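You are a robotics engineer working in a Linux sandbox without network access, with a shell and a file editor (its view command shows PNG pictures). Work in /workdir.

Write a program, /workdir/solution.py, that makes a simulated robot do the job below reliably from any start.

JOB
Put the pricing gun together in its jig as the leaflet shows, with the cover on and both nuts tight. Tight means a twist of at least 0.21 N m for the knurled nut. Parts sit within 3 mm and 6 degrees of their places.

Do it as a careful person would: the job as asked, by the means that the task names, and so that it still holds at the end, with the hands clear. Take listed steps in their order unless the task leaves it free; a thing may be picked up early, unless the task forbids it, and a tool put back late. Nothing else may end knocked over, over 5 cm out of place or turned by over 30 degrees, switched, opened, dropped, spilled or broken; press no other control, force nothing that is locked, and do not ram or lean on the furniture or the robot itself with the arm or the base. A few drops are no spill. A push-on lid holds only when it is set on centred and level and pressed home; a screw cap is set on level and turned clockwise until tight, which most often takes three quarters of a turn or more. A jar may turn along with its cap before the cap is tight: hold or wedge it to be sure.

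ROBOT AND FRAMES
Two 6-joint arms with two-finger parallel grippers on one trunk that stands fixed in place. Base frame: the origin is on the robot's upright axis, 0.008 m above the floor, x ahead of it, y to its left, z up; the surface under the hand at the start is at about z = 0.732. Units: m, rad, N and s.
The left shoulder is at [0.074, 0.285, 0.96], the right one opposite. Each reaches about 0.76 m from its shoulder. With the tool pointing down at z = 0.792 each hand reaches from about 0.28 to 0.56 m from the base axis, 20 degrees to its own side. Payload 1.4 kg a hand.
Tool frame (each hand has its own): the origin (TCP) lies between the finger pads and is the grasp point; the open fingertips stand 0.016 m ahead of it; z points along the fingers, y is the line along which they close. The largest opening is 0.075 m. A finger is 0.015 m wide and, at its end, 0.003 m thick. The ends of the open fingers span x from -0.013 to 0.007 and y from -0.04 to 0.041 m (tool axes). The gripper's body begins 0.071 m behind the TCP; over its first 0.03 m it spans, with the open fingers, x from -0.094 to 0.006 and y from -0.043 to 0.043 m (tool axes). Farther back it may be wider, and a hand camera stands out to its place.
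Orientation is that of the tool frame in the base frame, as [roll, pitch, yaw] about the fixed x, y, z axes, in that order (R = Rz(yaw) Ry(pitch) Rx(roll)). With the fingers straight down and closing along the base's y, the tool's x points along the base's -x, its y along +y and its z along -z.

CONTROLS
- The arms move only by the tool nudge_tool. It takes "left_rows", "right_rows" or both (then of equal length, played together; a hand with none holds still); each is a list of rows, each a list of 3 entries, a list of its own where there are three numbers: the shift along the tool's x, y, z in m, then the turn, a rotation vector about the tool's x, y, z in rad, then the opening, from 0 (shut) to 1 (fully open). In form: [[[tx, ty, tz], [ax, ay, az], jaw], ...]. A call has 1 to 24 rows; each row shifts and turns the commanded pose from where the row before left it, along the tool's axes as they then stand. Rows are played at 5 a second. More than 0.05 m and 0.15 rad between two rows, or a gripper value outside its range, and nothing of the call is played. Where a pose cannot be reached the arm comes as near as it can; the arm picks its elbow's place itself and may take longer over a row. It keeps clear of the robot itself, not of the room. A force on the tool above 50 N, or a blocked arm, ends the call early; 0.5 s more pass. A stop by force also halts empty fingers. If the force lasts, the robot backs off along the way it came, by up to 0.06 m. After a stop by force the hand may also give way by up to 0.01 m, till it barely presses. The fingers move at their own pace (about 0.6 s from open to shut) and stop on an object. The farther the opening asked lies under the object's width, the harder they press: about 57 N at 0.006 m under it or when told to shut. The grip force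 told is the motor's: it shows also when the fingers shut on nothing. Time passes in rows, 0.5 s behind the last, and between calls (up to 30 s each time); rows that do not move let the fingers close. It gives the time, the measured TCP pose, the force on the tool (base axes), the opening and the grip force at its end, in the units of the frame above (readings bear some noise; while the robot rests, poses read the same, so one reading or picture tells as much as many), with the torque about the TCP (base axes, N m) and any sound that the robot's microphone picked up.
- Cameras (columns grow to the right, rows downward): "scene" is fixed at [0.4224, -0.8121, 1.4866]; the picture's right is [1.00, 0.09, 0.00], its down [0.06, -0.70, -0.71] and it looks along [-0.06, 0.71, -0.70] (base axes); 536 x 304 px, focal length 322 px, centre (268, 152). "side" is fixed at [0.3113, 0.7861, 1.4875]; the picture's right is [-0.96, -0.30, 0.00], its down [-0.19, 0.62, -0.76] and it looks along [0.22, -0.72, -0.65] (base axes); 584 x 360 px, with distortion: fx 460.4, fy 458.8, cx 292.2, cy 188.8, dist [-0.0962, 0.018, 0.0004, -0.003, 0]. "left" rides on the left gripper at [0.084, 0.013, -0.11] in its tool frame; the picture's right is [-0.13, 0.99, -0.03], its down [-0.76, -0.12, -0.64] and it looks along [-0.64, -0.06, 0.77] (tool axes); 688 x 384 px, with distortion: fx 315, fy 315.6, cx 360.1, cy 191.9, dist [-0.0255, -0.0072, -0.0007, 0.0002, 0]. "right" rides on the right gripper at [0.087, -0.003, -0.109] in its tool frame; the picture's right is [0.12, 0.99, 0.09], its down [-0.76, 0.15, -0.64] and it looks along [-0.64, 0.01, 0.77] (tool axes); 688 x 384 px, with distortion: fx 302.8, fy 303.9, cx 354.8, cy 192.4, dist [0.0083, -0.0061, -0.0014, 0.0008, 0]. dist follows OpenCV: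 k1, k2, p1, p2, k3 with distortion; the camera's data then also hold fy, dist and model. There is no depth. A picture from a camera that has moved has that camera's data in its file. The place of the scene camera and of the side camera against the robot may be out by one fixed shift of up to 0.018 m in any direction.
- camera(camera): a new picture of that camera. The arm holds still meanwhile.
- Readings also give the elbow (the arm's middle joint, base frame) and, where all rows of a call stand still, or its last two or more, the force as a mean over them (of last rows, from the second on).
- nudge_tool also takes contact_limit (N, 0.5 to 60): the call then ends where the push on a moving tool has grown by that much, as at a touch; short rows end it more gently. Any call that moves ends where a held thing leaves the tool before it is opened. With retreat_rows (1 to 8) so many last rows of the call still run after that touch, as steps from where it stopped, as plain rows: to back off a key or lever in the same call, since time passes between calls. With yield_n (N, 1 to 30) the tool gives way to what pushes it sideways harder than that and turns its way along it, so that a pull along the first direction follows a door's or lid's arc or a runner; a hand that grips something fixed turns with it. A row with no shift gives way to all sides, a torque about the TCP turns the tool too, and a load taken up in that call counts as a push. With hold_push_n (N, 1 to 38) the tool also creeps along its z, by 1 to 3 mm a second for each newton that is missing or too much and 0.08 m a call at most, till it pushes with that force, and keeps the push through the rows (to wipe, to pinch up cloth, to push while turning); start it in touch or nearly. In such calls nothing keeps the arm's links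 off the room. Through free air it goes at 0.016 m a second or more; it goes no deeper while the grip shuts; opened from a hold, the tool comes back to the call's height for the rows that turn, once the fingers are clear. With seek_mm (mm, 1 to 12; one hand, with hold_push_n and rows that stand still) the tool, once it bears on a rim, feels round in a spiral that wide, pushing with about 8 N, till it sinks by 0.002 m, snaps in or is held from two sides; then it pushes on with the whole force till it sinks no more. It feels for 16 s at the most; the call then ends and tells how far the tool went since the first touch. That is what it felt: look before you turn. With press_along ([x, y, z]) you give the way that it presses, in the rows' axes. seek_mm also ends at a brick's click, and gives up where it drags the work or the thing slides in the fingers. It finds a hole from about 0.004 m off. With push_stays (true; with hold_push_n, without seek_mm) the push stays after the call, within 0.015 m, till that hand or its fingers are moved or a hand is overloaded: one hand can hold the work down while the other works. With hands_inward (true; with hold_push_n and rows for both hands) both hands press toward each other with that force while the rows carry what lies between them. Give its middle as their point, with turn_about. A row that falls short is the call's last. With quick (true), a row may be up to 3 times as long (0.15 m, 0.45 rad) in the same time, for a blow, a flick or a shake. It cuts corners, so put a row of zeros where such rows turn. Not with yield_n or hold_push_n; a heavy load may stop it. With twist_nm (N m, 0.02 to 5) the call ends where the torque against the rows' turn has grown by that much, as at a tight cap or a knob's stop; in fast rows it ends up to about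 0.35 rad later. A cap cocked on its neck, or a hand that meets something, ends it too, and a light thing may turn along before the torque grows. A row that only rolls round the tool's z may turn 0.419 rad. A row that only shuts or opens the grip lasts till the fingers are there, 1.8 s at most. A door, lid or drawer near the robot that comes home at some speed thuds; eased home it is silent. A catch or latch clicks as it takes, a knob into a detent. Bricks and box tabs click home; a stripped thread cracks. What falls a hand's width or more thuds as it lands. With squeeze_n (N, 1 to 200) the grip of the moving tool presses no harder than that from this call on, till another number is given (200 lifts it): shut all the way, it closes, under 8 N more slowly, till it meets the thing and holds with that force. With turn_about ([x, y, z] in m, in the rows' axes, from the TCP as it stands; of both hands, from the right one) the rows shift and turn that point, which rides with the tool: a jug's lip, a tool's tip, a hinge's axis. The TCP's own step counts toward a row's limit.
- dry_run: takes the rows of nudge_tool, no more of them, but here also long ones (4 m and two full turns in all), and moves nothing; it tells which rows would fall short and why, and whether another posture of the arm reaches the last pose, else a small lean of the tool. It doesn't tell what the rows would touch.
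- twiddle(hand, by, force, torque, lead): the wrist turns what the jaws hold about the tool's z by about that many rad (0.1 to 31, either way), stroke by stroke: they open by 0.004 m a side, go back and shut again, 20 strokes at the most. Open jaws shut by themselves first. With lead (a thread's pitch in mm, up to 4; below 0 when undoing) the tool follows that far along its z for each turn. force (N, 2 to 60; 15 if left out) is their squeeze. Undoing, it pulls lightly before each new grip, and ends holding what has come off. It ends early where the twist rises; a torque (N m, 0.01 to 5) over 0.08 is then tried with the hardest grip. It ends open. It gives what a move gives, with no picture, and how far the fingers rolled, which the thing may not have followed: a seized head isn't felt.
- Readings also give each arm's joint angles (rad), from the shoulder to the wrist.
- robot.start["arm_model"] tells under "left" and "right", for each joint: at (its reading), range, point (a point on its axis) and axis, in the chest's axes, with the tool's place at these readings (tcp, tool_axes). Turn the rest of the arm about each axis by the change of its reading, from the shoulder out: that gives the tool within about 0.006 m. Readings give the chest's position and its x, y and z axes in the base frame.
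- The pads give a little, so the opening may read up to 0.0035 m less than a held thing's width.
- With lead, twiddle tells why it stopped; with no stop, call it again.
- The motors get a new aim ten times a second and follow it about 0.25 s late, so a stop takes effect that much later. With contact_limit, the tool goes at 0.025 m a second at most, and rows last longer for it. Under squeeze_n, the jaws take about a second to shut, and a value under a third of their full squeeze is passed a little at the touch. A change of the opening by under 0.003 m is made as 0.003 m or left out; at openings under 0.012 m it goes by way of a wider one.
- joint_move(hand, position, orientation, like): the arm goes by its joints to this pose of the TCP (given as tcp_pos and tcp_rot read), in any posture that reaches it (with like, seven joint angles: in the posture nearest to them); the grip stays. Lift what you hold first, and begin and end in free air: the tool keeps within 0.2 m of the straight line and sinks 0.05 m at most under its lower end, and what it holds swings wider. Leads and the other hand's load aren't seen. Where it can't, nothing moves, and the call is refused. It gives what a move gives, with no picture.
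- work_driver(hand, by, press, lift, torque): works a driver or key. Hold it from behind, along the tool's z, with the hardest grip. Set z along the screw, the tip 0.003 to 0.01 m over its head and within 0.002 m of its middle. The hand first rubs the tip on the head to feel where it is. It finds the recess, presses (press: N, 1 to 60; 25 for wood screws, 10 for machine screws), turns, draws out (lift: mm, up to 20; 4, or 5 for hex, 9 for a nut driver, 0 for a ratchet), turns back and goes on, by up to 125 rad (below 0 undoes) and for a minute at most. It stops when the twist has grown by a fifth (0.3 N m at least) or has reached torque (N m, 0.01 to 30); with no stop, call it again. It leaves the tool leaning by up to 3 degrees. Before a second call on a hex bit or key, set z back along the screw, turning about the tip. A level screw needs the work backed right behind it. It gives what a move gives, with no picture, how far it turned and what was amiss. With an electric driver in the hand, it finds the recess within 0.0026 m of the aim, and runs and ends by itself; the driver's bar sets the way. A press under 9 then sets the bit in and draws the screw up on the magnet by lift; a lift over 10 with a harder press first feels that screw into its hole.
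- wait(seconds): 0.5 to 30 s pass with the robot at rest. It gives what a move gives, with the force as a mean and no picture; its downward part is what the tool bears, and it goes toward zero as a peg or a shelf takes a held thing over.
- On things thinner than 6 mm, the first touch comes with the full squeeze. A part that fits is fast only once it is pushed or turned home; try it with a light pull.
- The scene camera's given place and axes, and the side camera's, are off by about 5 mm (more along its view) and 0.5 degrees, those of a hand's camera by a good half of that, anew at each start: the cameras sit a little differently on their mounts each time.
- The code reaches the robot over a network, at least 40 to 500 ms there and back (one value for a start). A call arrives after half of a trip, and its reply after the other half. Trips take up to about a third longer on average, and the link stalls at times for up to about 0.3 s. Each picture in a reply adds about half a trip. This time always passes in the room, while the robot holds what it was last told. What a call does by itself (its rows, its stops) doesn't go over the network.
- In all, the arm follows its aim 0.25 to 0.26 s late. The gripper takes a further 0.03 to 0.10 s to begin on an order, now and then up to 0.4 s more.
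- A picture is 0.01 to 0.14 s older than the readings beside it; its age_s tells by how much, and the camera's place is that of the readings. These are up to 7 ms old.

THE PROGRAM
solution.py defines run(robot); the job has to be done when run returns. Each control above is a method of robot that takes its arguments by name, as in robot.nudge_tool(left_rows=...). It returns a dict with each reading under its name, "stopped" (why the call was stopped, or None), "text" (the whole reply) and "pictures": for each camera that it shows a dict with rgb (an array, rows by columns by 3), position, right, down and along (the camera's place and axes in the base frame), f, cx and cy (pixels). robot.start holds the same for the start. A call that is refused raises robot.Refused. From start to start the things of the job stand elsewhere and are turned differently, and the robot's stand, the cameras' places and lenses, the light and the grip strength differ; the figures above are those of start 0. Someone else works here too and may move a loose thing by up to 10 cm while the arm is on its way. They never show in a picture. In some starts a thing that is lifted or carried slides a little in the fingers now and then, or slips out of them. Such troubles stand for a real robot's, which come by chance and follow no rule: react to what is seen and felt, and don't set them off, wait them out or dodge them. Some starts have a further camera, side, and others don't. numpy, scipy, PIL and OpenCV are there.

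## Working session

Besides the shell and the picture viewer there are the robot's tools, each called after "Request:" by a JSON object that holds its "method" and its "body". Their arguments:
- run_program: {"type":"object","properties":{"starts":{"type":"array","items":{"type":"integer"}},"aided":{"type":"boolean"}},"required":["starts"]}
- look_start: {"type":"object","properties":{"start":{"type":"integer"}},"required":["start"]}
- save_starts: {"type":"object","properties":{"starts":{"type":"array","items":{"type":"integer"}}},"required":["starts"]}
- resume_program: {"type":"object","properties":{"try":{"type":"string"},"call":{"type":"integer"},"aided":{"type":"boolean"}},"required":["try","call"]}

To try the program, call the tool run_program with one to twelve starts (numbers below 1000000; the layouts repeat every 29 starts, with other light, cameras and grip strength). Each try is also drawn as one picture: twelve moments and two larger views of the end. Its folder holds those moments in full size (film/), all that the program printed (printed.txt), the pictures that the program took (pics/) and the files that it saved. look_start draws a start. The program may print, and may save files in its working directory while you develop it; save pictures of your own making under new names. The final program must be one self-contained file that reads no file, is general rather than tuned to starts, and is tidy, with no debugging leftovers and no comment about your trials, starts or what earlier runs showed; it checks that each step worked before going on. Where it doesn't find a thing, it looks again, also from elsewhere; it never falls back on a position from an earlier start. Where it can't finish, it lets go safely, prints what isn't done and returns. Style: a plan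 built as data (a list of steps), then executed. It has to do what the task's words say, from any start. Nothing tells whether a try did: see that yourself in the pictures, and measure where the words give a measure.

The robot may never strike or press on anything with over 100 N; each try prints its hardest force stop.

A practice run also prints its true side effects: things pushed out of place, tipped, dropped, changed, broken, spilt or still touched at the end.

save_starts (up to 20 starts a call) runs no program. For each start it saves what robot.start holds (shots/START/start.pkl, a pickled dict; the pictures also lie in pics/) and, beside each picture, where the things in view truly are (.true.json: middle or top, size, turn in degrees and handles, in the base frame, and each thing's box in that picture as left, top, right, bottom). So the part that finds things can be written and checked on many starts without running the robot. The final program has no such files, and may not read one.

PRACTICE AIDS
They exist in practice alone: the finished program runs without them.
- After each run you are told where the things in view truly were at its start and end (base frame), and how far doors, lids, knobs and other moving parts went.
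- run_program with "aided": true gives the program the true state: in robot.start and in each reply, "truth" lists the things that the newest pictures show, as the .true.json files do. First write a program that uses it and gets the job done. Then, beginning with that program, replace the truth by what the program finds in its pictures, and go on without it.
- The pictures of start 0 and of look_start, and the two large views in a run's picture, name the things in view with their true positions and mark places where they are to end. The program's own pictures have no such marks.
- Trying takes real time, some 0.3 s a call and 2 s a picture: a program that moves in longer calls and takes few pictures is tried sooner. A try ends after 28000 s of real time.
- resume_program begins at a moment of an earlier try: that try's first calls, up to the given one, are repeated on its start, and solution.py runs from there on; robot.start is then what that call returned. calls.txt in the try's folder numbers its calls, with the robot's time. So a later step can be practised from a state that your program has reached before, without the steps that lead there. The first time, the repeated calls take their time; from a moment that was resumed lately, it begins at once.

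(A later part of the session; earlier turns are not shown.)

```bash
cd /workdir && cat src/a_math.py src/b_arm.py
```

```text
from itertools import islice

import cv2
import numpy as np
from scipy import ndimage
from scipy.spatial.transform import Rotation

MM = 1e-3
DEG = np.pi / 180
UP = np.array([0.0, 0.0, 1.0])
SIDES = {"left": 1, "right": -1}


# ---------------------------------------------------------------- poses

def turn(vector):
    return cv2.Rodrigues(np.array(vector, float))[0]


def turn_vector(rotation):
    skew = (rotation - rotation.T)[[2, 0, 1], [1, 2, 0]] / 2
    sine, cosine = np.linalg.norm(skew), (np.trace(rotation) - 1) / 2
    if cosine < -0.99:
        return Rotation.from_matrix(rotation).as_rotvec()
    return skew * (np.arctan2(sine, cosine) / sine if sine > 1e-12 else 1.0)


def pose(position=(0, 0, 0), rotation=None):
    result = np.eye(4)
    result[:3, 3] = position
    if rotation is not None:
        result[:3, :3] = rotation
    return result


def inverse(frame):
    return pose(-frame[:3, :3].T @ frame[:3, 3], frame[:3, :3].T)


def apply(frame, points):
    return np.asarray(points, float) @ frame[:3, :3].T + frame[:3, 3]


def shifted(frame, shift):
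    return pose(frame[:3, 3] + shift, frame[:3, :3])


def stepped(frame, step):
    """The frame after a shift and a turn along its own axes."""
    return frame @ pose(step[:3], turn(step[3:]))


def step_between(start, end):
    relative = inverse(start) @ end
    return np.r_[relative[:3, 3], turn_vector(relative[:3, :3])]


def wrap(angle):
    return (angle + np.pi) % (2 * np.pi) - np.pi


def yaw_of(frame):
    return np.arctan2(frame[1, 0] - frame[0, 1], frame[0, 0] + frame[1, 1])


def lean_of(frame):
    return np.arccos(np.clip(frame[2, 2], -1, 1))


def unit(vectors):
    return vectors / np.maximum(np.linalg.norm(vectors, axis=-1, keepdims=True), 1e-12)


def cross2(a, b):
    return a[..., 0] * b[..., 1] - a[..., 1] * b[..., 0]


def spread(*sigmas):
    return np.diag(np.square(sigmas))


# ---------------------------------------------------------------- arms

ARM_BASES = {"left": np.array([0.06, 0.3, 0.96]), "right": np.array([0.06, -0.3, 0.96])}
LINKS = np.array([[0, 0, 0], [0.02, 0, 0], [0, 0, 0.264], [0.245, 0, 0.06], [0.074, 0, 0], [0, 0, 0]])
AXES = np.array([[0, 0, 1], [0, 1, 0], [0, 1, 0], [0, 1, 0], [0, 0, -1], [1, 0, 0]], float)
FLANGE_TO_TOOL = pose([0.1663, 0, -0.044], [[0, 0, 1], [0, 1, 0], [-1, 0, 0]])
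JOINT_RANGES = np.array([[-2.0, 2.0], [-1.53, 2.05], [-1.33, 1.48], [-1.53, 1.53], [-1.53, 1.53], [-2.05, 2.05]])
JOINT_LAG = np.array([0.0035, 0.004, 0.008, 0.007, 0.003, 0.003])
JOINT_PLAY = 0.2 * DEG
FULL_OPENING = 0.075
FINGERTIP = 0.0157
ROWS_PER_CALL = 24


def pointing(heading, tilt):
    """Tool axes for fingers that point down and lean by tilt toward the heading."""
    heading, tilt = np.broadcast_arrays(heading, tilt)
    ahead = np.stack([np.cos(heading), np.sin(heading), np.zeros(heading.shape)], -1)
    along = np.sin(tilt)[..., None] * ahead - np.cos(tilt)[..., None] * UP
    closing = np.cross(UP, ahead)
    return np.stack([np.cross(closing, along), closing, along], -1)


def chain(hand, joints):
    """The tool's pose, and a point on each joint's axis with that axis."""
    frame, points, axes = pose(ARM_BASES[hand]), [], []
    for link, axis, angle in zip(LINKS, AXES, joints):
        frame = frame @ pose(link, turn(axis * angle))
        points.append(frame[:3, 3])
        axes.append(frame[:3, :3] @ axis)
    return frame @ FLANGE_TO_TOOL, np.array(points), np.array(axes)


def solve(hand, tools):
    """Joint angles for any number of tool poses; a pose that is too far off gets an almost straight elbow."""
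    flange = tools @ inverse(FLANGE_TO_TOOL)
    x, y, z = np.moveaxis(flange[..., :3, 3] - ARM_BASES[hand], -1, 0)
    swing = np.arctan2(y, x)
    cosine, sine = np.cos(swing)[..., None], np.sin(swing)[..., None]
    outward = cosine * flange[..., 0, :3] + sine * flange[..., 1, :3]
    sideways = cosine * flange[..., 1, :3] - sine * flange[..., 0, :3]
    pitch = np.arctan2(-flange[..., 2, 0], outward[..., 0])
    out = np.hypot(x, y) - LINKS[1, 0] - LINKS[4, 0] * np.cos(pitch)
    up = z + LINKS[4, 0] * np.sin(pitch)
    upper, fore = np.linalg.norm(LINKS[2:4], axis=1)
    bend = np.arccos(np.clip((out ** 2 + up ** 2 - upper ** 2 - fore ** 2) / (2 * upper * fore), -1, 0.99))
    shoulder = np.arctan2(out, up) - np.arctan2(fore * np.sin(bend), upper + fore * np.cos(bend))
    elbow = bend - np.arctan2(LINKS[3, 0], LINKS[3, 2])
    return np.stack([swing, shoulder, elbow, pitch - shoulder - elbow, -np.arcsin(sideways[..., 0].clip(-1, 1)),
                     np.arctan2(-sideways[..., 2], sideways[..., 1])], -1)


def leeway(joints, stretched=0.15):
    """How far the joints are from the ends of their ranges, and the elbow from being stretched."""
    room = np.minimum(joints - JOINT_RANGES[:, 0], JOINT_RANGES[:, 1] - joints) - 0.05
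    room[..., 2] = np.minimum((joints[..., 2] - JOINT_RANGES[2, 0] - stretched) / 2, JOINT_RANGES[2, 1] - joints[..., 2] - 0.05)
    return room.min(-1)


class Arm:
    """One arm. Its readings are off by the errors, which the cameras find: six angles and a shift."""

    def __init__(self, hand, reply):
        self.hand = hand
        self.errors = np.zeros(9)
        self.read(reply)
        self.command, self.jaw = self.reading, self.opening
        self.mount = inverse(self.reading) @ Picture(reply["pictures"][hand]).frame
        self.held = self.hold = None

    def read(self, reply):
        value = {key: np.array(reply[f"{self.hand}_{key}"], float)
                 for key in ("tcp_pos", "tcp_rot", "opening", "contact_force", "torque")}
        self.reading = pose(value["tcp_pos"], Rotation.from_euler("xyz", value["tcp_rot"]).as_matrix())
        self.joints = solve(self.hand, self.reading)
        self.opening, self.force, self.torque = float(value["opening"]), value["contact_force"], value["torque"]

    def tool_at(self, joints):
        return shifted(chain(self.hand, joints + self.errors[:6])[0], self.errors[6:])

    def joints_for(self, tools):
        return solve(self.hand, pose(-self.errors[6:]) @ tools) - self.errors[:6]

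    @property
    def tool(self):
        return self.tool_at(self.joints)

    @property
    def aim(self):
        """Where the tool would be if it followed its command exactly."""
        return self.tool_at(solve(self.hand, self.command))

    def line(self, start, goal, pace=0.03):
        """Joint angles along a straight line, a row apart."""
        step = step_between(start, goal)
        count = int(max(np.linalg.norm(step[:3]) / pace, np.linalg.norm(step[3:]) / 0.13)) + 1
        return [self.joints_for(stepped(start, step * (i + 1) / count)) for i in range(count)]

    def sweep(self, start, goal):
        """Joint angles along a way that stays within reach and changes its height evenly."""
        first, last = self.joints_for(start), self.joints_for(goal)
        count = int(max(np.linalg.norm((goal - start)[:3, 3]) / 0.035, np.abs(last - first).max() / 0.13)) + 1
        way = []
        for share in np.arange(1, count + 1) / count:
            joints = first + share * (last - first)
            x, y, z = self.tool_at(joints)[:3, 3]
            lever = np.hypot(*([x, y] - ARM_BASES[self.hand][:2]))
            joints[1] += (z - start[2, 3] - share * (goal - start)[2, 3]) / lever
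            way.append(joints)
        return way

    def rows(self, way, stretch):
        """Rows for a list of joint angles, among which a plain number is a new opening and None a pause."""
        rows = []
        for entry in way:
            goal = chain(self.hand, entry)[0] if np.ndim(entry) else self.command
            self.jaw = entry if isinstance(entry, float) else self.jaw
            start, whole = self.command, step_between(self.command, goal)
            count = int(max(np.linalg.norm(whole[:3]) / 0.048, np.linalg.norm(whole[3:]) / 0.145) / stretch) + 1
            for i in range(count):
                here = stepped(start, whole * (i + 1) / count)
                step = step_between(self.command, here).round(8)
                rows.append([step[:3].tolist(), step[3:].tolist(), float(np.clip(self.jaw / FULL_OPENING, 0, 1))])
                self.command = here
        return rows


class Rig:
    """Both arms and the calls that move them."""

    def __init__(self, robot):
        self.robot = robot
        self.arms = [Arm(hand, robot.start) for hand in SIDES]

    def other(self, arm):
        return self.arms[arm is self.arms[0]]

    def play(self, ways, quick=False):
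        """Plays a way for each arm given; False if it was stopped or fell short."""
        rows = {arm: arm.rows(way, 3 if quick else 1) for arm, way in ways.items() if way}
        length = max(map(len, rows.values()), default=0)
        for own in rows.values():
            own += [[[0, 0, 0], [0, 0, 0], own[-1][2]]] * (length - len(own))
        for first in range(0, length, ROWS_PER_CALL):
            batch = {f"{arm.hand}_rows": own[first:first + ROWS_PER_CALL] for arm, own in rows.items()}
            reply = self.robot.nudge_tool(**batch, quick=quick)
            for arm in self.arms:
                arm.read(reply)
            if reply.get("stopped") or "out of reach" in reply["text"]:
                for arm in rows:
                    arm.command = arm.reading
                return False
        return True

    def nudge(self, arm, goal, pace=0.012):
        """A short move in free air, with each joint's friction allowed for."""
        joints = arm.joints_for(goal)
        ahead = solve(arm.hand, arm.command) - arm.joints
        slack = ahead.clip(-JOINT_LAG, JOINT_LAG)
        moving = ((joints - arm.joints) / 0.002).clip(-1, 1)
        joints = joints + ahead + moving * JOINT_LAG - np.abs(moving) * slack
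        return self.play({arm: arm.line(arm.aim, arm.tool_at(joints), pace)})

    def settle(self, arm, goal, within):
        for _ in range(4):
            if np.linalg.norm((goal - arm.tool)[:3, 3]) < within:
                return True
            self.nudge(arm, goal)
        return False


def gripper_pieces(opening):
    """Convex pieces of the fingers and the gripper's body, in the tool's frame."""
    tip = [(6.7, -0.4, 15.7), (6.7, 2.5, 15.7), (-6.6, -0.4, 14.5), (-6.6, 2.5, 13.5)]
    middle = [(6.7, 0, -11.5), (6.7, 7.4, -11.5), (-27.7, 0.5, -11.5), (-27.7, 5, -11.5)]
    root = [(6.7, 23, -49), (6.7, 23, -66), (6.7, 0, -66), (-55, 1, -40), (-55, 15, -49), (-55, 0, -66)]
    body = [(x, y, z) for x, near in ((7, -56), (-94, -46)) for y in (-50, 50) for z in (near, -100)]
    fingers = [(np.array(piece) * MM + [0, opening / 2, 0]) * [1, side, 1]
               for side in (-1, 1) for piece in (tip + middle, middle + root)]
    return fingers + [np.array(body) * MM]


def open_fingers(hand):
    """The edges of the fully open fingers that their own camera sees."""
    shape = Shape(1.5)
    for side in (-1, 1):
        has_rack = (side == 1) == (hand == "left")
        end = -63.78 if has_rack else -55.67
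        paths = [[(-43.33, 1.29, -30), (-6.62, -0.38, 13.48), (6.72, -0.38, 15.7), (6.72, 2.44, 15.7),
                  (6.72, 7.36, -11.49), (6.72, 22.99, -48.99), (6.72, 22.99, end), (-3.28, 22.99, end)]]
        paths += [[(6.72, -14, -56.79), (6.72, -30, -56.79)]] * has_rack
        for corners in paths:
            shape.path((np.array(corners) + [0, 37.55, 0]) * [1, side, 1])
    return shape
```

```bash
cd /workdir && cat src/c_vision.py src/d_parts.py
```

```text
# ---------------------------------------------------------------- pictures

class Picture:
    """A camera picture with its lens; points are given in the camera's own frame."""

    def __init__(self, data):
        self.rgb = np.asarray(data["rgb"], np.uint8)
        self.height, self.width = self.rgb.shape[:2]
        self.focal = np.array([data["f"], data.get("fy", data["f"])], float)
        self.centre = np.array([data["cx"], data["cy"]], float) - 0.5
        self.lens = np.array(data.get("dist", np.zeros(5)), float)
        left, _, right = np.linalg.svd(np.column_stack([data["right"], data["down"], data["along"]]))
        self.frame = pose(data["position"], left @ right)
        self.soft = cv2.GaussianBlur(self.rgb.astype(np.float32), (0, 0), 0.7)
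        self.level = cv2.GaussianBlur(self.soft.mean(2), (0, 0), 2.0) + 25
        self.hidden = np.zeros((self.height, self.width), np.uint8)
        self.maps = {}
        self.tones = None

    def set_reference(self, colour):
        """Keeps lightness, redness and blueness as logarithms against a colour."""
        red, green, blue = np.moveaxis(np.log((self.soft + 8) / (np.float32(colour) + 8)), 2, 0)
        self.tones = (red + green + blue) / 3, red - green, blue - green

    def edge_maps(self, blur):
        """For eight directions, how clearly an edge runs at or near each pixel."""
        if blur not in self.maps and blur == 0:
            right, down = (cv2.Sobel(self.soft, cv2.CV_32F, i, 1 - i, scale=1 / 8) for i in (1, 0))
            xx, xy, yy = (np.einsum("ijk,ijk->ij", a, b) for a, b in ((right, right), (right, down), (down, down)))
            slopes = np.sqrt(np.abs([xx * float(c * c) + xy * float(2 * c * s) + yy * float(s * s)
                                     for c, s in ring(0, 0, 1, 16)[:8]])) / self.level
            clear = np.maximum(slopes - np.roll(slopes, 4, 0) - 0.015, 0)
            self.maps[0] = clear / (clear + 0.07)
        elif blur not in self.maps:
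            disc = cv2.getStructuringElement(cv2.MORPH_ELLIPSE, (2 * (blur // 2) + 1,) * 2)
            self.maps[blur] = np.array([cv2.GaussianBlur(cv2.dilate(m, disc), (0, 0), blur * 0.7)
                                        for m in self.edge_maps(0)])
        return self.maps[blur]

    def project(self, points):
        depth = np.maximum(points[..., 2], 1e-3)
        x, y = (np.clip(points[..., i] / depth, -1.7, 1.7) for i in (0, 1))
        k1, k2, p1, p2, k3 = self.lens
        r2 = x * x + y * y
        near = np.minimum(r2, 2.6)
        gain = 1 + near * (k1 + near * (k2 + near * k3))
        bent = np.stack([x * gain + 2 * p1 * x * y + p2 * (r2 + 2 * x * x),
                         y * gain + p1 * (r2 + 2 * y * y) + 2 * p2 * x * y], -1)
        return bent * self.focal + self.centre

    def pixels(self, world_points):
        return self.project(apply(inverse(self.frame), world_points))

    def rays(self, pixels):
        flat = (np.asarray(pixels, float).reshape(-1, 1, 2) - self.centre) / self.focal
        flat = cv2.undistortPoints(flat, np.eye(3), self.lens)[:, 0]
        return np.column_stack([flat, np.ones(len(flat))])

    def on_level(self, pixels, height):
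        """Where the pixels' rays meet a level plane, in the base frame."""
        rays = self.rays(pixels) @ self.frame[:3, :3].T
        return self.frame[:3, 3] + rays * ((height - self.frame[2, 3]) / np.minimum(rays[:, 2:], -0.02))

    def shows(self, pixels, border=3):
        column, row = np.round(pixels[..., 0]).astype(int), np.round(pixels[..., 1]).astype(int)
        inside = (column >= border) & (column < self.width - border) & (row >= border) & (row < self.height - border)
        return inside & (self.hidden[row.clip(0, self.height - 1), column.clip(0, self.width - 1)] == 0)


def likeness(picture, colour):
    """How much each pixel looks like the named colour, from 0 to 1."""
    light, red, blue = picture.tones
    if colour in ("pale", "dark"):
        plain = (2 - np.hypot(red - 0.11, blue - 0.02) / 0.11).clip(0, 1)
        return plain * (light * (2.5 if colour == "pale" else -1.6)).clip(0, 1)
    return {"blue": lambda: (blue - red - 0.15) * 4, "purple": lambda: (np.minimum(red, blue) - 0.1) * 5,
            "red": lambda: (red + np.minimum(0.45 * blue, -blue) - 0.35) * 4,
            "orange": lambda: (np.minimum(red, -1.5 * blue) - 0.25) * 2}[colour]().clip(0, 1)


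def sample(image, pixels):
    grid = np.asarray(pixels, np.float32).reshape(len(pixels), -1, 2)
    values = cv2.remap(image, grid[..., 0], grid[..., 1], cv2.INTER_LINEAR, borderMode=cv2.BORDER_REPLICATE)
    return values.reshape(np.shape(pixels)[:-1] + image.shape[2:])


def paint(mask, pixels, hull=False):
    corners = np.round(np.asarray(pixels) * 8).astype(np.int32)
    cv2.fillPoly(mask, [cv2.convexHull(corners) if hull else corners], 1, cv2.LINE_8, 3)


def paint_prism(mask, foot, top):
    paint(mask, top)
    for i in range(len(top)):
        paint(mask, [foot[i - 1], foot[i], top[i], top[i - 1]])


# ---------------------------------------------------------------- shapes

def ring(x, y, radius, count=24):
    angles = np.arange(count) * 2 * np.pi / count
    return np.column_stack([x + radius * np.cos(angles), y + radius * np.sin(angles)])


def at_height(outline, z):
    return np.column_stack([outline, np.full(len(outline), z)])


def inset(outline, depth):
    """A counter-clockwise outline moved inward."""
    along = unit(np.roll(outline, -1, 0) - outline)
    after = np.column_stack([-along[:, 1], along[:, 0]])
    before = np.roll(after, 1, 0)
    return outline + depth * (before + after) / (1 + np.sum(before * after, 1, keepdims=True))


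class Shape:
    """Upright prisms and cylinders, in mm, with the edges that a camera can see on them."""

    def __init__(self, spacing=2.0):
        self.spacing = spacing
        self.points, self.tangents = np.zeros((0, 3)), np.zeros((0, 3))
        self.prisms, self.cylinders = [], []

    def add_edge(self, points, tangents):
        self.points = np.vstack([self.points, points])
        self.tangents = np.vstack([self.tangents, unit(np.broadcast_to(tangents, np.shape(points)))])

    def path(self, corners):
        for start, end in zip(corners[:-1], corners[1:]):
            count = max(1, int(np.linalg.norm(end - start) / self.spacing + 0.37))
            self.add_edge(start + np.outer((np.arange(count) + 0.5) / count, end - start), end - start)
        return self

    def circle(self, x, y, z, radius):
        around = ring(0, 0, 1, max(12, int(7 * radius / self.spacing)))
        self.add_edge(at_height(around * radius + [x, y], z), at_height(around[:, ::-1] * [-1, 1], 0))
        return self

    def cylinder(self, x, y, radius, low, high):
        self.cylinders.append((x, y, radius, low, high))
        return self.circle(x, y, low, radius).circle(x, y, high, radius)

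    def prism(self, outline, low, high, edges=True):
        outline = np.array(outline, float)
        self.prisms.append((outline, low, high))
        for z in (low, high) if edges else ():
            self.path(at_height(np.vstack([outline, outline[:1]]), z))
        return self

    def uprights(self, corners, low, high):
        for x, y in corners:
            self.path(np.array([[x, y, low], [x, y, high]], float))
        return self

    def edges(self, eye):
        """Edge points and their tangents, with the cylinders' flanks as they are seen from the eye."""
        points, tangents = [self.points], [self.tangents]
        for x, y, radius, low, high in self.cylinders:
            away = np.hypot(eye[0] - x, eye[1] - y)
            count = int((high - low) / min(self.spacing, 2.0) + 0.37)
            heights = low + (np.arange(count) + 0.5) * (high - low) / max(count, 1)
            for side in (-1, 1):
                angle = np.arctan2(eye[1] - y, eye[0] - x) + side * np.arccos(min(radius / away, 1))
                flank = [x + radius * np.cos(angle), y + radius * np.sin(angle)]
                points.append(np.column_stack([np.tile(flank, (count, 1)), heights]))
                tangents.append(np.tile(UP, (count, 1)))
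        return np.vstack(points), np.vstack(tangents)

    def blocks(self, points, eye, grow=-0.1):
        """Which of the points this shape hides from the eye."""
        way = eye - points
        rise = np.where(np.abs(way[:, 2]) < 1e-6, 1e-6, way[:, 2])
        blocked = np.zeros(len(points), bool)

        def within(low, high):
            ends = np.sort([(low - grow - points[:, 2]) / rise, (high + grow - points[:, 2]) / rise], 0).clip(0, 1)
            index = np.flatnonzero((ends[1] > ends[0]) & ~blocked)
            start = points[index, :2] + way[index, :2] * ends[0, index, None]
            return index, start, way[index, :2] * (ends[1] - ends[0])[index, None]

        for x, y, radius, low, high in self.cylinders:
            index, start, run = within(low, high)
            share = (np.sum(([x, y] - start) * run, 1) / (np.sum(run * run, 1) + 1e-12)).clip(0, 1)
            blocked[index] = np.linalg.norm(start + run * share[:, None] - [x, y], axis=1) < radius + grow
        for outline, low, high in self.prisms:
            index, start, run = within(low, high)
            corners = inset(outline, -grow)
            sides = np.roll(corners, -1, 0) - corners
            offset, run = corners - start[:, None], run[:, None] + 1e-9
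            slant = cross2(run, sides) + 1e-12
            on_ray, on_side = cross2(offset, sides) / slant, cross2(offset, run) / slant
            ahead = (on_side >= 0) & (on_side < 1) & (on_ray > 0)
            blocked[index] = np.any(ahead & (on_ray < 1), 1) | (ahead.sum(1) % 2 == 1)
        return blocked

    def silhouette(self, picture, seen, size):
        """The pixels that the shape covers; seen is its pose in the camera's frame."""
        mask = np.zeros((picture.height, picture.width), np.uint8)
        for outline, low, high in self.prisms:
            paint_prism(mask, *(picture.project(apply(seen, at_height(outline, z) * size)) for z in (low, high)))
        for x, y, radius, low, high in self.cylinders:
            rims = np.vstack([at_height(ring(x, y, radius), z) for z in (low, high)])
            paint(mask, picture.project(apply(seen, rims * size)), hull=True)
        return mask


# ---------------------------------------------------------------- fitting shapes to pictures

class Outline:
    """The visible edge points of a shape in a picture; others are (shape, pose in the camera) that may hide it."""

    def __init__(self, picture, shape, seen, size, others=()):
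        eye = inverse(seen)[:3, 3] / size
        points, tangents = shape.edges(eye)
        index = np.flatnonzero(~shape.blocks(points, eye))
        self.possible = len(index)
        in_camera = apply(seen, points[index] * size)
        keep = (in_camera[:, 2] > 0.03) & picture.shows(picture.project(in_camera))
        for other, other_seen in others:
            back = inverse(other_seen)
            keep[keep] = ~other.blocks(apply(back, in_camera[keep]) / size, back[:3, 3] / size, grow=1.2)
        self.picture, self.index = picture, index[keep]
        self.points, self.tangents = points[self.index] * size, tangents[self.index]

    def place(self, seen):
        """Pixels, edge normals, and how far each point moves along its normal with a step of the pose."""
        in_camera = apply(seen, self.points)
        pixels = self.picture.project(in_camera)
        flow = np.stack([self.picture.project(in_camera + 1e-5 * axis) - pixels for axis in seen[:3, :3].T], 1) * 1e5
        normals = unit(np.einsum("nij,ni->nj", flow, self.tangents))[:, ::-1] * [-1, 1]
        by_shift = np.einsum("nij,nj->ni", flow, normals)
        return pixels, normals, np.hstack([by_shift, np.cross(self.points, by_shift)])


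def profiles(image, pixels, normals, reach):
    """The image's slope across each edge point, at offsets along the normal."""
    offsets = np.arange(-reach - 1, reach + 1.01, 0.5)
    across = pixels[:, None] + offsets[:, None] * normals[:, None]
    along = (normals[:, ::-1] * [-1, 1])[:, None]
    values = sum(sample(image, across + k * along) for k in (-1.0, 0.0, 1.0)) / 3
    return offsets[1:-1], values[:, 2:] - values[:, :-2]


def nearest_peaks(offsets, slopes, width, enough):
    """For each profile the offset and height of the best peak, near ones preferred."""
    left, middle, right = slopes[:, :-2], slopes[:, 1:-1], slopes[:, 2:]
    merit = np.tanh(middle / enough) * np.exp(-0.5 * (offsets[1:-1] / width) ** 2)
    merit = np.where((middle >= left) & (middle > right), merit, 0)
    best = (np.arange(len(slopes)), merit.argmax(1))
    between = 0.5 * (left[best] - right[best]) / np.minimum(left[best] - 2 * middle[best] + right[best], -1e-9)
    return offsets[1:-1][best[1]] + 0.5 * between.clip(-1, 1), np.where(merit[best] > 0, middle[best], 0)


def find_edges(picture, pixels, normals, reach):
    offsets, slopes = profiles(picture.soft, pixels, normals, reach)
    contrast = np.linalg.norm(slopes, axis=2) / sample(picture.level, pixels)[:, None]
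    misses, heights = nearest_peaks(offsets, contrast, reach * 0.6, 0.15)
    return misses, ((heights - 0.02) / 0.07).clip(0, 1)


def robust_step(jacobian, misses, weights, width, noise, off_prior, stiffness):
    step = np.zeros(6)
    for _ in range(4):
        trust = weights / (1 + ((misses - jacobian @ step) / width) ** 2) ** 2 / noise ** 2
        information = jacobian.T @ (jacobian * trust[:, None])
        step = np.linalg.solve(information + stiffness, jacobian.T @ (trust * misses) - stiffness @ off_prior)
    return step, information


def fit_silhouette(picture, shape, guess, doubt, size, likeness, others=(), reaches=(24, 14, 8, 5, 3)):
    """Pulls the shape's outer contour onto the border of the region that has its colour."""
    seen, stiffness = guess, np.linalg.inv(doubt)
    for reach in reaches:
        outline = Outline(picture, shape, seen, size, others)
        if len(outline.points) < 8:
            break
        pixels, normals, jacobian = outline.place(seen)
        mask = shape.silhouette(picture, seen, size).astype(np.float32)
        inward = np.round(sample(mask, pixels + 1.8 * normals) - sample(mask, pixels - 1.8 * normals))
        offsets, slopes = profiles(likeness, pixels, normals, reach)
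        slopes = slopes * inward[:, None] * picture.shows(pixels[:, None] + offsets[:, None] * normals[:, None])
        misses, heights = nearest_peaks(offsets, slopes, reach * 0.8, 0.3)
        step, _ = robust_step(jacobian, misses, ((heights - 0.04) / 0.1).clip(0, 1), reach * 0.6,
                              max(1.0, reach / 3), step_between(guess, seen), stiffness)
        seen = stepped(seen, step)
    return seen


class Fit:
    """A shape's pose in the camera's frame, refined on all of its edges."""

    def __init__(self, picture, shape, start, prior, doubt, size, others=(), reaches=(3, 2, 2, 1.5)):
        self.seen, self.information = start, np.zeros((6, 6))
        self.support = self.visible = self.count = 0
        outline = Outline(picture, shape, start, size, others)
        if len(outline.points) < 8:
            return
        stiffness = np.linalg.inv(doubt)
        for reach in reaches:
            pixels, normals, jacobian = outline.place(self.seen)
            misses, weights = find_edges(picture, pixels, normals, reach)
            step, self.information = robust_step(jacobian, misses, weights, reach * 0.6, 0.8,
                                                 step_between(prior, self.seen), stiffness)
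            self.seen = stepped(self.seen, step)
        agreeing = np.minimum(2 * weights, 1) * (np.abs(misses - jacobian @ step) < 0.7)
        self.count, self.support = agreeing.sum(), agreeing.mean()
        self.visible = len(agreeing) / outline.possible


def search(picture, shape, guess, doubt, size, others=()):
    """Poses near the guess at which the shape's edges lie on edges of the picture, the best first."""
    outline = Outline(picture, shape, guess, size, others)
    if len(outline.points) < 8:
        return [guess]
    random = np.random.default_rng(0)
    chosen = random.permutation(len(outline.points))[:220]
    pixels, normals, _ = (values[chosen] for values in outline.place(guess))
    direction = np.round(np.arctan2(normals[:, 1], normals[:, 0]) * 8 / np.pi).astype(int) % 8
    root = np.linalg.cholesky(doubt)
    flow = np.array([(picture.project(apply(stepped(guess, 1e-3 * step), outline.points[chosen])) - pixels).ravel()
                     for step in root.T]) * 1e3
    sway, modes = np.linalg.eigh(flow @ flow.T / len(pixels))
    sway = np.sqrt(np.maximum(sway, 1e-9))
    flow = (modes.T @ flow).astype(np.float32)

    def merits(tries, blur):
        spots = (pixels + 0.5 + (tries.astype(np.float32) @ flow).reshape(len(tries), -1, 2)).astype(np.int32)
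        hits = picture.edge_maps(blur)[direction, spots[..., 1].clip(0, picture.height - 1),
                                       spots[..., 0].clip(0, picture.width - 1)]
        return hits.mean(1) - 0.003 * np.sum(tries ** 2, 1)

    tries = random.normal(size=(2500, 6)) * np.where(sway > 2, 1.4, 0.5)
    for blur in (8, 4, 4, 2, 2, 0, 0)[0 if sway[-1] > 10 else 2 if sway[-1] > 4 else 4:]:
        best = tries[np.argsort(-merits(tries, blur))[:200]]
        leaders = []
        while len(best) and len(leaders) < 10:
            leaders.append(best[0])
            best = best[np.linalg.norm((best - best[0]) * sway, axis=1) > max(blur, 2.0)]
        jitter = np.minimum(0.6, max(blur, 1.2) * 0.6 / sway)
        tries = np.vstack([leaders, np.repeat(leaders, 70, 0) + random.normal(size=(70 * len(leaders), 6)) * jitter])
    return [stepped(guess, root @ modes @ leader) for leader in leaders]


def locate(picture, shape, guess, doubt, size, others=()):
    """The best fit of a shape near a guess, whose error has the covariance doubt."""
    stiffness = np.linalg.inv(doubt)

    def merit(fit):
        step = step_between(guess, fit.seen)
        return fit.support - 0.004 * step @ stiffness @ step

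    starts = search(picture, shape, guess, doubt, size, others)[:3]
    return max((Fit(picture, shape, start, guess, doubt, size, others) for start in starts), key=merit)


# ---------------------------------------------------------------- the gun's parts, in mm in the shell's frame

CONTOUR = np.array([
    (11.57, 2.6), (21.89, 10.59), (114.18, 8.73), (125.67, 16.56), (127.55, 33.75), (118.0, 43.26), (27.5, 47.12),
    (10.04, 60.66), (-11.12, 68.32), (-34.15, 67.3), (-78.35, 54.87), (-111.09, 31.83), (-126.54, 1.1),
    (-127.55, -32.67), (-118.99, -56.58), (-107.35, -66.29), (-68.98, -68.32), (-30.26, -52.87), (0.2, -33.84)])
LEVER = np.array([
    (-74.57, 7.95), (-70.95, 0.48), (-53.72, -3.39), (-17.2, -1.33), (23.92, -8.32), (67.68, -13.55),
    (75.21, -8.76), (73.63, -1.41), (26.19, 4.74), (-37.76, 13.74), (-69.0, 14.16)])
SQUARE = np.array([(-1, -1), (1, -1), (1, 1), (-1, 1)])
BLOCK = SQUARE * [14.28, 17.34]
BOARD = SQUARE * [337.0, 158.9] + [-1.3, -61.6]
PINS = {"head": (-96.67, 10.68), "head 2": (-96.67, -8.56), "ink": (-105.37, -41.28), "feed": (-64.89, -37.47),
        "guide": (-66.83, 33.75), "trigger": (-36.01, -16.3), "trigger 2": (-14.84, -18.22)}
HUB = (-18.69, 33.71)
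STUDS = ((-53.36, 2.97), (96.88, 26.02))
BOARD_THICKNESS, FLOOR, WALL, PIN_TOP, STUD_TOP = 8.6, 3.4, 10.7, 21.5, 38.5
PART_HEIGHT, COVER_HEIGHT, NUT_HEIGHT = 21.15, 18.0, 13.35
LID, THREAD_START = WALL + COVER_HEIGHT, 34.3
BOARD_COLOUR = (81, 96, 92)


def shell_shape():
    inner = inset(CONTOUR, 2.77)
    shape = Shape(3.0).prism(CONTOUR, 0, FLOOR, edges=False)
    shape.prism(np.vstack([CONTOUR, inner[::-1]]), FLOOR, WALL, edges=False)
    for outline, z in ((np.vstack([CONTOUR, CONTOUR[:1]]), 0), (CONTOUR[[-1, 0]], FLOOR),
                       (CONTOUR, WALL), (inner, WALL), (inner, FLOOR)):
        shape.path(at_height(outline, z))
    for pin in PINS.values():
        shape.cylinder(*pin, 2.35, FLOOR, 20.5)
    for stud in STUDS:
        shape.cylinder(*stud, 4.2, FLOOR, 25.3).cylinder(*stud, 2.45, 25.3, 36.7)
    return shape.cylinder(*HUB, 8.06, FLOOR, 19.7)


def closed_shape():
    shape = Shape(3.0).prism(CONTOUR, 0, LID)
    for stud in STUDS:
        shape.cylinder(*stud, 2.45, LID, 36.7)
    return shape


def jig_shape():
    shape = Shape().prism(SQUARE * [11.6, 14.4] + [82, -31], 0, FLOOR)
    for peg in ((-132.5, -15.5), (-88.5, -72.7), (-58, 66.3), (76.5, 50.5), (76.5, 4), (132.2, 24.6)):
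        shape.cylinder(*peg, 4.8, 0, 8.6)
    return shape.cylinder(289, 33, 2.5, 0, 8.6).cylinder(289, -49, 2.5, 0, 8.6)


class Kind:
    """A kind of part. Grips are (x, y, heading, width); the fingertips stop spare mm above its foot."""

    def __init__(self, name, colour, height, marks=(), radius=None, outline=None, grips=(), spare=8.5, shape=None):
        self.name, self.colour, self.height, self.marks, self.spare = name, colour, height, marks, spare
        self.round = radius is not None
        self.outline = ring(0, 0, radius) if self.round else outline
        self.extent = np.linalg.norm(self.outline, axis=1).max()
        self.hull = Shape(3.0).prism(self.outline, 0, height).points
        self.grips = [(0, 0, 0, 2 * radius)] if self.round else grips
        self.shape = shape or Shape(1.5 if self.extent < 50 else 2.5)
        if shape is None and self.round:
            self.shape.cylinder(0, 0, radius, 0, height)
        elif shape is None:
            self.shape.prism(outline, 0, height).uprights(outline if len(outline) == 4 else (), 0, height)
        for x, y, size in marks:
            self.shape.circle(x, y, height, size)


JIG = jig_shape()
SHELL = Kind("shell", "blue", WALL, outline=CONTOUR, shape=shell_shape())
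HEAD = Kind("print head", "dark", PART_HEIGHT, [(-4.74, 9.65, 2.7), (-4.74, -9.65, 2.7), (7.07, 8.45, 4.38)],
            outline=BLOCK, grips=[(0, 0, 0, 34.7), (0, 0, 90, 28.6), (0, 0, 180, 34.7), (0, 0, -90, 28.6)])
INK = Kind("ink roller", "purple", PART_HEIGHT, [(0, 0, 2.71)], radius=6.53)
FEED = Kind("feed wheel", "pale", PART_HEIGHT, [(0, 0, 2.8)], radius=15.2)
ROLL = Kind("label roll", "orange", 20.1, [(0, 0, 8.66), (0, 0, 11.32)], radius=23.7)
GUIDE = Kind("guide roller", "pale", PART_HEIGHT, [(0, 0, 2.8)], radius=7.56)
TRIGGER = Kind("trigger", "red", PART_HEIGHT, [(-67.03, 7.04, 3.29), (-45.88, 5.2, 2.69)],
               outline=LEVER, grips=[(-46, 5.45, 1.2, 16.8), (-46, 5.45, 181.2, 16.8)])
COVER = Kind("cover", "blue", COVER_HEIGHT, [(*stud, 2.8) for stud in STUDS],
             outline=CONTOUR, grips=[(42, 28.35, -1.8, 36.3), (42, 28.35, 178.2, 36.3)], spare=3.0)
NUT = Kind("nut", "dark", NUT_HEIGHT, [(0, 0, 2.68)], radius=11.7, spare=3.0,
           shape=Shape(1.5).cylinder(0, 0, 8.7, 0, 4.3).cylinder(0, 0, 11.7, 4.3, NUT_HEIGHT))
```

```bash
cd /workdir && cat src/e_world.py src/e_x_find.py
```

```text
# ---------------------------------------------------------------- what is known about the work

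WORK_AREA = np.array([[0.17, -0.6], [0.8, 0.6]])
CELL = 1.5 * MM
MARGINS = {0: 30.0, 1: 10.0, 2: 4.0, 4: 1.2, 7: 0.4}


def level_grid(cell, height):
    x, y = (np.arange(*ends, cell) for ends in WORK_AREA.T)
    return np.stack(np.broadcast_arrays(x, y[:, None], height), -1)


def cells_of(points, image):
    """Flat indices of the points in a map of the work area."""
    column, row = np.moveaxis(np.round((points[..., :2] - WORK_AREA[0]) / CELL).astype(int), -1, 0)
    return np.ravel_multi_index((row, column), image.shape, mode="clip")


def disc(radius):
    return cv2.getStructuringElement(cv2.MORPH_ELLIPSE, (2 * radius + 1,) * 2)


def twists(frame, points, axes):
    """The steps that a frame makes when it is turned about each of the axes."""
    return np.hstack([np.cross(axes, frame[:3, 3] - points) @ frame[:3, :3], axes @ frame[:3, :3]]).T


def carried(doubt, source, frame):
    """A doubt about the source frame's pose, as a doubt about a frame that is fixed to it."""
    axes = source[:3, :3].T
    steps = np.hstack([np.vstack([(axes @ frame[:3, :3]).T, np.zeros((3, 3))]), twists(frame, source[:3, 3], axes)])
    return steps @ doubt @ steps.T


class Thing:
    def __init__(self, kind):
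        self.kind, self.frame = kind, None
        self.fitted = self.enclosed = False
        self.mistakes, self.shunned = [], []


class World:
    """The shell is the landmark: each picture of it improves its place, the parts' size and the arms' errors."""

    def __init__(self, rig):
        self.rig = rig
        self.size = MM
        self.shell = self.doubt = self.clutter = None
        self.landmark = SHELL.shape
        self.sightings, self.things, self.board_colours = [], [], {}
        for arm in rig.arms:
            guess = inverse(arm.mount)
            doubt = carried(spread(0.0025, 0.0025, 0.0035, *[0.3 * DEG] * 3), np.eye(4), guess)
            picture = Picture(rig.robot.start["pictures"][arm.hand])
            arm.mount = inverse(locate(picture, open_fingers(arm.hand), guess, doubt, MM).seen)

    def in_shell(self, x, y, z, yaw=0.0):
        return self.shell @ pose(np.array([x, y, z]) * self.size, turn(UP * yaw))

    def beyond_board(self, points):
        """How far the points lie outside the board's edge."""
        flat = apply(inverse(self.shell), points)[..., :2] / self.size
        return np.maximum(BOARD[0] - flat, flat - BOARD[2]).max(-1) * self.size

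    def ground(self, points):
        return self.shell[2, 3] - BOARD_THICKNESS * self.size * (self.beyond_board(points) > 0)

    def shoot(self, arm):
        picture = Picture(self.rig.robot.camera(camera=arm.hand)["pictures"][arm.hand])
        picture.arm, picture.joints, picture.frame = arm, arm.joints, arm.tool @ arm.mount
        picture.set_reference(BOARD_COLOUR)
        for each, margin in ((self.rig.other(arm), 21), (arm, 7)):
            for piece in gripper_pieces(each.opening):
                corners = apply(inverse(picture.frame) @ each.tool, piece)
                if corners[:, 2].min() > 0.02:
                    paint(picture.hidden, picture.project(corners), hull=True)
            picture.hidden = cv2.dilate(picture.hidden, np.ones((margin, margin), np.uint8))
        return picture

    def look(self, arm):
        picture = self.shoot(arm)
        self.anchor(picture)
        return picture

    def blockers(self, picture, but=None):
        """The parts that may hide something in the picture."""
        for arm in self.rig.arms:
            if arm.held:
                arm.held.frame = arm.tool @ arm.hold
        return [(thing.kind.shape, inverse(picture.frame) @ thing.frame)
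                for thing in self.things if thing is not but and thing.frame is not None and not thing.enclosed]

    def effects(self, arm, joints, frame):
        """How a thing seems to step with each unknown, and the doubt that the joints' play leaves."""
        _, points, axes = chain(arm.hand, joints + arm.errors[:6])
        by_joint = -twists(frame, points + arm.errors[6:], axes)
        first = 5 + 9 * self.rig.arms.index(arm)
        steps = np.zeros((6, 23))
        steps[:3, :3], steps[5, 3] = frame[:3, :3].T, 1
        steps[:3, 4] = (inverse(frame) @ arm.tool_at(joints) @ arm.mount)[:3, 3]
        steps[:, first:first + 6], steps[:3, first + 6:first + 9] = by_joint, -frame[:3, :3].T
        return steps, by_joint @ by_joint.T * JOINT_PLAY ** 2 + spread(*[0.5 * MM] * 3, *[0.1 * DEG] * 3)

    def anchor(self, picture):
        """Fits the landmark in the picture and, if it shows well, places the camera by it."""
        arm = picture.arm
        picture.frame = arm.tool_at(picture.joints) @ arm.mount
        self.balance(picture)
        guess = inverse(picture.frame) @ self.shell
        steps, play = self.effects(arm, picture.joints, self.shell)
        doubt = steps @ self.doubt @ steps.T + play + spread(MM, MM, 0, 0, 0, 0.4 * DEG)
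        others = self.blockers(picture)
        fit = locate(picture, self.landmark, guess, doubt, self.size, others)
        if fit.support < 0.6 and fit.visible > 0.15:
            start = fit_silhouette(picture, self.landmark, guess, 4 * doubt, self.size, likeness(picture, "blue"), others)
            fit = max(fit, Fit(picture, self.landmark, start, guess, 4 * doubt, self.size, others),
                      key=lambda each: each.support)
        picture.anchored = fit.support > 0.5 and fit.count > 40
        if picture.anchored:
            self.sightings = [old for old in self.sightings
                              if old[0] is not arm or np.abs(old[1] - picture.joints).max() > 0.04]
            self.sightings.append((arm, picture.joints, fit, self.size))
            self.calibrate()
            picture.frame = self.shell @ inverse(self.rescaled(fit, self.sightings[-1][3]))
        picture.to_arm = arm.tool_at(picture.joints) @ arm.mount @ inverse(picture.frame)
        return fit

    def balance(self, picture):
        """Takes the board's colour in the picture as the measure for all other colours."""
        grid = np.stack(np.meshgrid(*np.linspace(BOARD[0], BOARD[2], 50).T), -1).reshape(-1, 2)
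        pixels = picture.pixels(apply(self.shell, at_height(grid, 0) * self.size))
        pixels = pixels[picture.shows(pixels)]
        colours = sample(picture.soft, pixels) if len(pixels) else np.zeros((0, 3))
        colours = colours[colours.max(1) < 1.1 * colours[:, 1] + 4]
        if len(colours) > 25:
            self.board_colours[picture.arm] = np.median(colours, 0)
        picture.set_reference(self.board_colours.get(picture.arm, BOARD_COLOUR))

    def rescaled(self, fit, size):
        return pose(fit.seen[:3, 3] * self.size / size, fit.seen[:3, :3])

    def calibrate(self):
        sigmas = np.r_[0.02, 0.02, 0.01, 0.08, 0.025, np.tile(np.r_[[1.3 * DEG] * 3, [2.5 * DEG] * 3, [2 * MM] * 3], 2)]
        for _ in range(3):
            stiffness = np.diag(sigmas ** -2.0)
            pull = -stiffness @ np.r_[np.zeros(4), self.size / MM - 1, np.ravel([a.errors for a in self.rig.arms])]
            for arm, joints, fit, size in self.sightings:
                steps, play = self.effects(arm, joints, self.shell)
                miss = step_between(inverse(arm.tool_at(joints) @ arm.mount) @ self.shell, self.rescaled(fit, size))
                trust = fit.information @ np.linalg.inv(np.eye(6) + play @ fit.information)
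                stiffness += steps.T @ trust @ steps
                pull += steps.T @ trust @ miss
            self.doubt = np.linalg.inv(stiffness)
            change = self.doubt @ pull
            self.shell = shifted(self.shell, change[:3]) @ pose(rotation=turn(UP * change[3]))
            self.size *= 1 + change[4]
            for arm, more in zip(self.rig.arms, change[5:].reshape(2, 9)):
                arm.errors = arm.errors + more

    def map_clutter(self, pictures):
        """Notes how deep each cell lies within the places where no picture shows the bare table."""
        grid = level_grid(CELL, self.shell[2, 3] - BOARD_THICKNESS * self.size)
        beyond = self.beyond_board(grid)
        bare = (beyond < 0.005) | (Relief(self).heights[7] > self.shell[2, 3] + 0.002)
        for picture in pictures:
            pixels = picture.pixels(grid)
            shown = picture.shows(pixels) & (np.linalg.norm(grid - picture.frame[:3, 3], axis=2) < 0.65)
            tones = np.stack([sample(tone, pixels) for tone in picture.tones], -1)
            rim = shown & (np.abs(beyond - 0.03) < 0.02)
            if rim.sum() > 3000:
                light, red, blue = np.moveaxis(tones - np.median(tones[rim], 0), 2, 0)
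                plain = shown & (np.hypot(1.5 * red, blue) < 0.11) & (np.abs(light + 0.2) < 0.5)
                bare |= cv2.blur(plain.astype(np.float32), (11, 11)) > 0.75
        taken = cv2.dilate(cv2.erode((~bare).astype(np.uint8), disc(7)), disc(17))
        self.clutter = cv2.distanceTransform(taken, cv2.DIST_L2, 3) * CELL


class Relief:
    """The height of everything known on the table, widened by several margins."""

    def __init__(self, world, but=None):
        heights = world.ground(level_grid(CELL, 0)).astype(np.float32)
        solids = [(SHELL.shape, world.shell), (JIG, world.shell)]
        solids += [(thing.kind.shape, thing.frame) for thing in world.things
                   if thing is not but and thing.frame is not None]
        for shape, frame in solids:
            for outline, low, high in shape.prisms + [(ring(*each[:3]), *each[3:]) for each in shape.cylinders]:
                ends = [apply(frame, at_height(outline, z) * world.size) for z in (low, high)]
                mask = np.zeros(heights.shape, np.uint8)
                paint_prism(mask, *((end[:, :2] - WORK_AREA[0]) / CELL for end in ends))
                np.maximum(heights, np.max(ends, (0, 1))[2], out=heights, where=mask > 0)
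        self.heights = {margin: cv2.dilate(heights, disc(margin)) for margin in MARGINS}
        self.clutter = world.clutter

    def under(self, points, margin=0):
        return self.heights[margin].ravel()[cells_of(points, self.clutter)]

    def crowding(self, points, aloof=0):
        """A cost for each set of points that comes near something; aloof points also want room beneath them."""
        cells = cells_of(points, self.clutter)
        total = 120 * self.clutter.ravel()[cells].max(-1)
        for margin, cost in MARGINS.items():
            total += cost * np.any(points[..., 2] - aloof * margin * CELL < self.heights[margin].ravel()[cells], -1)
        return total


# ---------------------------------------------------------------- finding parts

RECOGNISED = 0.5


def matches(picture, kind, grid, scale):
    """For each cell of a level grid: if it shows, how well the kind's colour and outline match there, and at what yaw."""
    in_camera = apply(inverse(picture.frame), grid)
    pixels = picture.project(in_camera)
    steep = np.linalg.norm(in_camera, axis=2) < 2.6 * (picture.frame[2, 3] - grid[..., 2]) + 0.08
    shown = (picture.shows(pixels) & (in_camera[..., 2] > 0.05) & steep).astype(np.float32)
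    patches, reds = (sample(likeness(picture, colour), pixels) * shown for colour in (kind.colour, "red"))
    light = sample(picture.tones[0], pixels)
    half = int(1.1 * kind.extent * scale) + 5

    def stencil(outline):
        mask = np.zeros((2 * half + 1,) * 2, np.float32)
        paint(mask, outline @ turn(UP * yaw)[:2, :2].T * scale + half)
        return mask

    def mean(image, mask):
        return cv2.filter2D(image, -1, mask / mask.sum(), borderType=cv2.BORDER_CONSTANT)

    best, best_yaw = np.zeros(shown.shape, np.float32), np.zeros(shown.shape)
    for yaw in np.arange(0, 360, 360 if kind.round else 12) * DEG:
        inner = stencil(kind.outline)
        outer = cv2.dilate(inner, np.ones((9, 9))) - cv2.dilate(inner, np.ones((3, 3)))
        hole = stencil(ring(*kind.marks[0]) * 0.7) * kind.round if kind.marks else 0
        face = mean(patches, inner - hole)
        match = face - mean(patches + 0.4 * (1 - shown), outer)
        if kind.round:
            match = np.minimum(match, 0.5) * (0.5 + 4 * (mean(light, inner - hole) - mean(light, hole))).clip(0.2, 1.5)
        if kind is HEAD:
            match = 0.5 * match + 2 * face * (mean(reds, stencil(ring(*kind.marks[2]))) - 3 * mean(reds, outer))
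        best_yaw[match > best] = yaw
        best = np.maximum(best, match)
    return mean(shown, stencil(ring(0, 0, kind.extent))) ** 4, best, best_yaw


def spots(pictures, kind, ground, size):
    """Rough poses of the kind on which the pictures agree, the likeliest first, each with the picture to check it in."""
    cell = float(np.clip(kind.extent / 8, 1.5, 4.0)) * MM
    grid = level_grid(cell, ground + kind.height * size)
    shown, match, yaw = map(np.array, zip(*(matches(picture, kind, grid, size / cell) for picture in pictures)))
    nearness = np.array([1 / np.linalg.norm(grid - picture.frame[:3, 3], axis=2) for picture in pictures])
    slack = int(0.009 / cell) + 1
    nearby = ndimage.maximum_filter(match, (1, 2 * slack + 1, 2 * slack + 1))
    weights = (shown + 0.3 * nearby) * nearness ** 2
    agreed = cv2.blur(np.sum(nearby * weights, 0) / (weights.sum(0) + 3), (slack, slack))
    while agreed.max() > 0.03:
        row, column = np.unravel_index(agreed.argmax(), agreed.shape)
        around = cv2.circle(np.zeros(agreed.shape), (int(column), int(row)), 2 * slack, 1, -1)
        best = np.unravel_index((match * (shown + 0.1) * nearness ** 2 * around).argmax(), match.shape)
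        yield agreed[row, column], pose([*grid[best[1:]][:2], ground], turn(UP * yaw[best])), pictures[best[0]]
        agreed[around > 0] = 0
        cv2.circle(agreed, (int(best[2]), int(best[1])), slack + int(min(kind.extent + 6, 60) * size / cell), 0, -1)


def rested(world, picture, kind, frame):
    """The pose moved along the line of sight till the part touches the board or the table."""
    sight = frame[:3, 3] - picture.frame[:3, 3]
    hull = apply(frame, kind.hull * world.size)
    shifts = np.arange(-0.03, 0.03, 0.0002)[:, None] * sight / -sight[2]
    gaps = ((hull + shifts[:, None])[..., 2] - world.ground(hull + shifts[:, None])).min(1)
    return shifted(frame, shifts[np.argmax(gaps <= 0)])


def resemblance(picture, kind, fit, size):
    """From 0 to 1: the edges agree, enough of them show, and the top is even and of the right colour."""
    face = at_height(inset(kind.outline, min(kind.extent / 3.3, 5)), kind.height)
    pixels = picture.project(apply(fit.seen, face * size))
    pixels = pixels[picture.shows(pixels)]
    if len(pixels) < 2:
        return 0.0
    colour, light = sample(likeness(picture, kind.colour), pixels).mean(), sample(picture.tones[0], pixels)
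    score = fit.support * min(max(fit.visible / 0.7, fit.count / 100), 1) * min(0.7 + 2 * colour, 1)
    if kind.round:
        hole = picture.project(apply(fit.seen, at_height(ring(*kind.marks[0]) * 0.55, kind.height) * size))
        depth = light.mean() - np.percentile(sample(picture.tones[0], hole), 30)
        score *= np.clip(0.6 + 3 * depth, 0.5, 1) * np.clip(1.25 - 2.5 * light.std(), 0.6, 1)
    if kind is HEAD:
        dot = picture.project(apply(fit.seen, at_height(ring(*kind.marks[2][:2], 2.5), kind.height) * size))
        score *= min(0.5 + sample(likeness(picture, "red"), dot).mean(), 1)
    return score


def inspect(world, picture, thing, rough):
    """Fits a loose part near a rough pose, lying flat or else propped up; gives a score and the pose."""
    kind, size = thing.kind, world.size
    others, to_camera = world.blockers(picture, but=thing), inverse(picture.frame)
    top = apply(rough, UP * kind.height * size)

    def fitted(frame, *sigmas):
        fit = locate(picture, kind.shape, to_camera @ frame, spread(*sigmas), size, others)
        return resemblance(picture, kind, fit, size), picture.frame @ fit.seen

    fits, spin = [(0, rough)], 1e-3 if kind.round else 0.1
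    for drop in (0, BOARD_THICKNESS * size):
        level = world.shell[2, 3] - drop
        frame = pose([*picture.on_level(picture.pixels(top), level + kind.height * size)[0, :2], level],
                     turn(UP * yaw_of(rough)))
        beyond = world.beyond_board(apply(frame, kind.hull * size))
        if beyond.min() > -6 * MM if drop else beyond.mean() < 6 * MM:
            for yaw in {TRIGGER: (0, 180), HEAD: (0, 90, 180, 270)}.get(kind, (0,)):
                fits.append(fitted(stepped(frame, [0, 0, 0, 0, 0, yaw * DEG]), 3 * MM, 3 * MM, 0.7 * MM, 0.006, 0.006, spin))
    score, frame = max(fits, key=lambda each: each[0])
    if score < 0.8:
        steepest = min(0.5, 9 / kind.extent)
        for lean in np.vstack([ring(0, 0, steepest * 0.5, 4), ring(0, 0, steepest, 7)]):
            axes = turn([*lean, 0]) @ turn(UP * yaw_of(frame))
            guess = rested(world, picture, kind, pose(top - axes[:, 2] * kind.height * size, axes))
            more, propped = fitted(guess, 3 * MM, 3 * MM, 2 * MM, steepest / 4, steepest / 4, spin)
            fits.append((more - 0.07, rested(world, picture, kind, propped)))
    return max(fits, key=lambda each: each[0])


def covers(world, kind, frame, point):
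    x, y, _ = apply(inverse(frame), point) / world.size
    return cv2.pointPolygonTest(kind.outline.astype(np.float32), (x, y), True) > -3


def find(world, pictures, thing):
    """Looks for a loose part in the pictures, and notes its pose if it is there."""
    kind = thing.kind
    taken = [(other.kind, other.frame) for other in world.things if other is not thing and other.frame is not None]
    taken.append((SHELL, world.shell))

    def free(frame):
        return not any(covers(world, *other, frame[:3, 3]) for other in taken)

    best = (0, None)
    for match, rough, picture in islice((spot for spot in spots(pictures, kind, world.shell[2, 3], world.size)
                                         if free(spot[1])), 5):
        bonus = 0.6 * min(match, 0.3) - 0.18
        if best[0] > 0.9 + bonus:
            break
        score, frame = inspect(world, picture, thing, rough)
        if free(frame) and score + bonus > best[0]:
            best = (score + bonus, frame)
    thing.score = best[0]  # DEV
    thing.frame = best[1] if best[0] > RECOGNISED else None
    return thing.frame is not None
```

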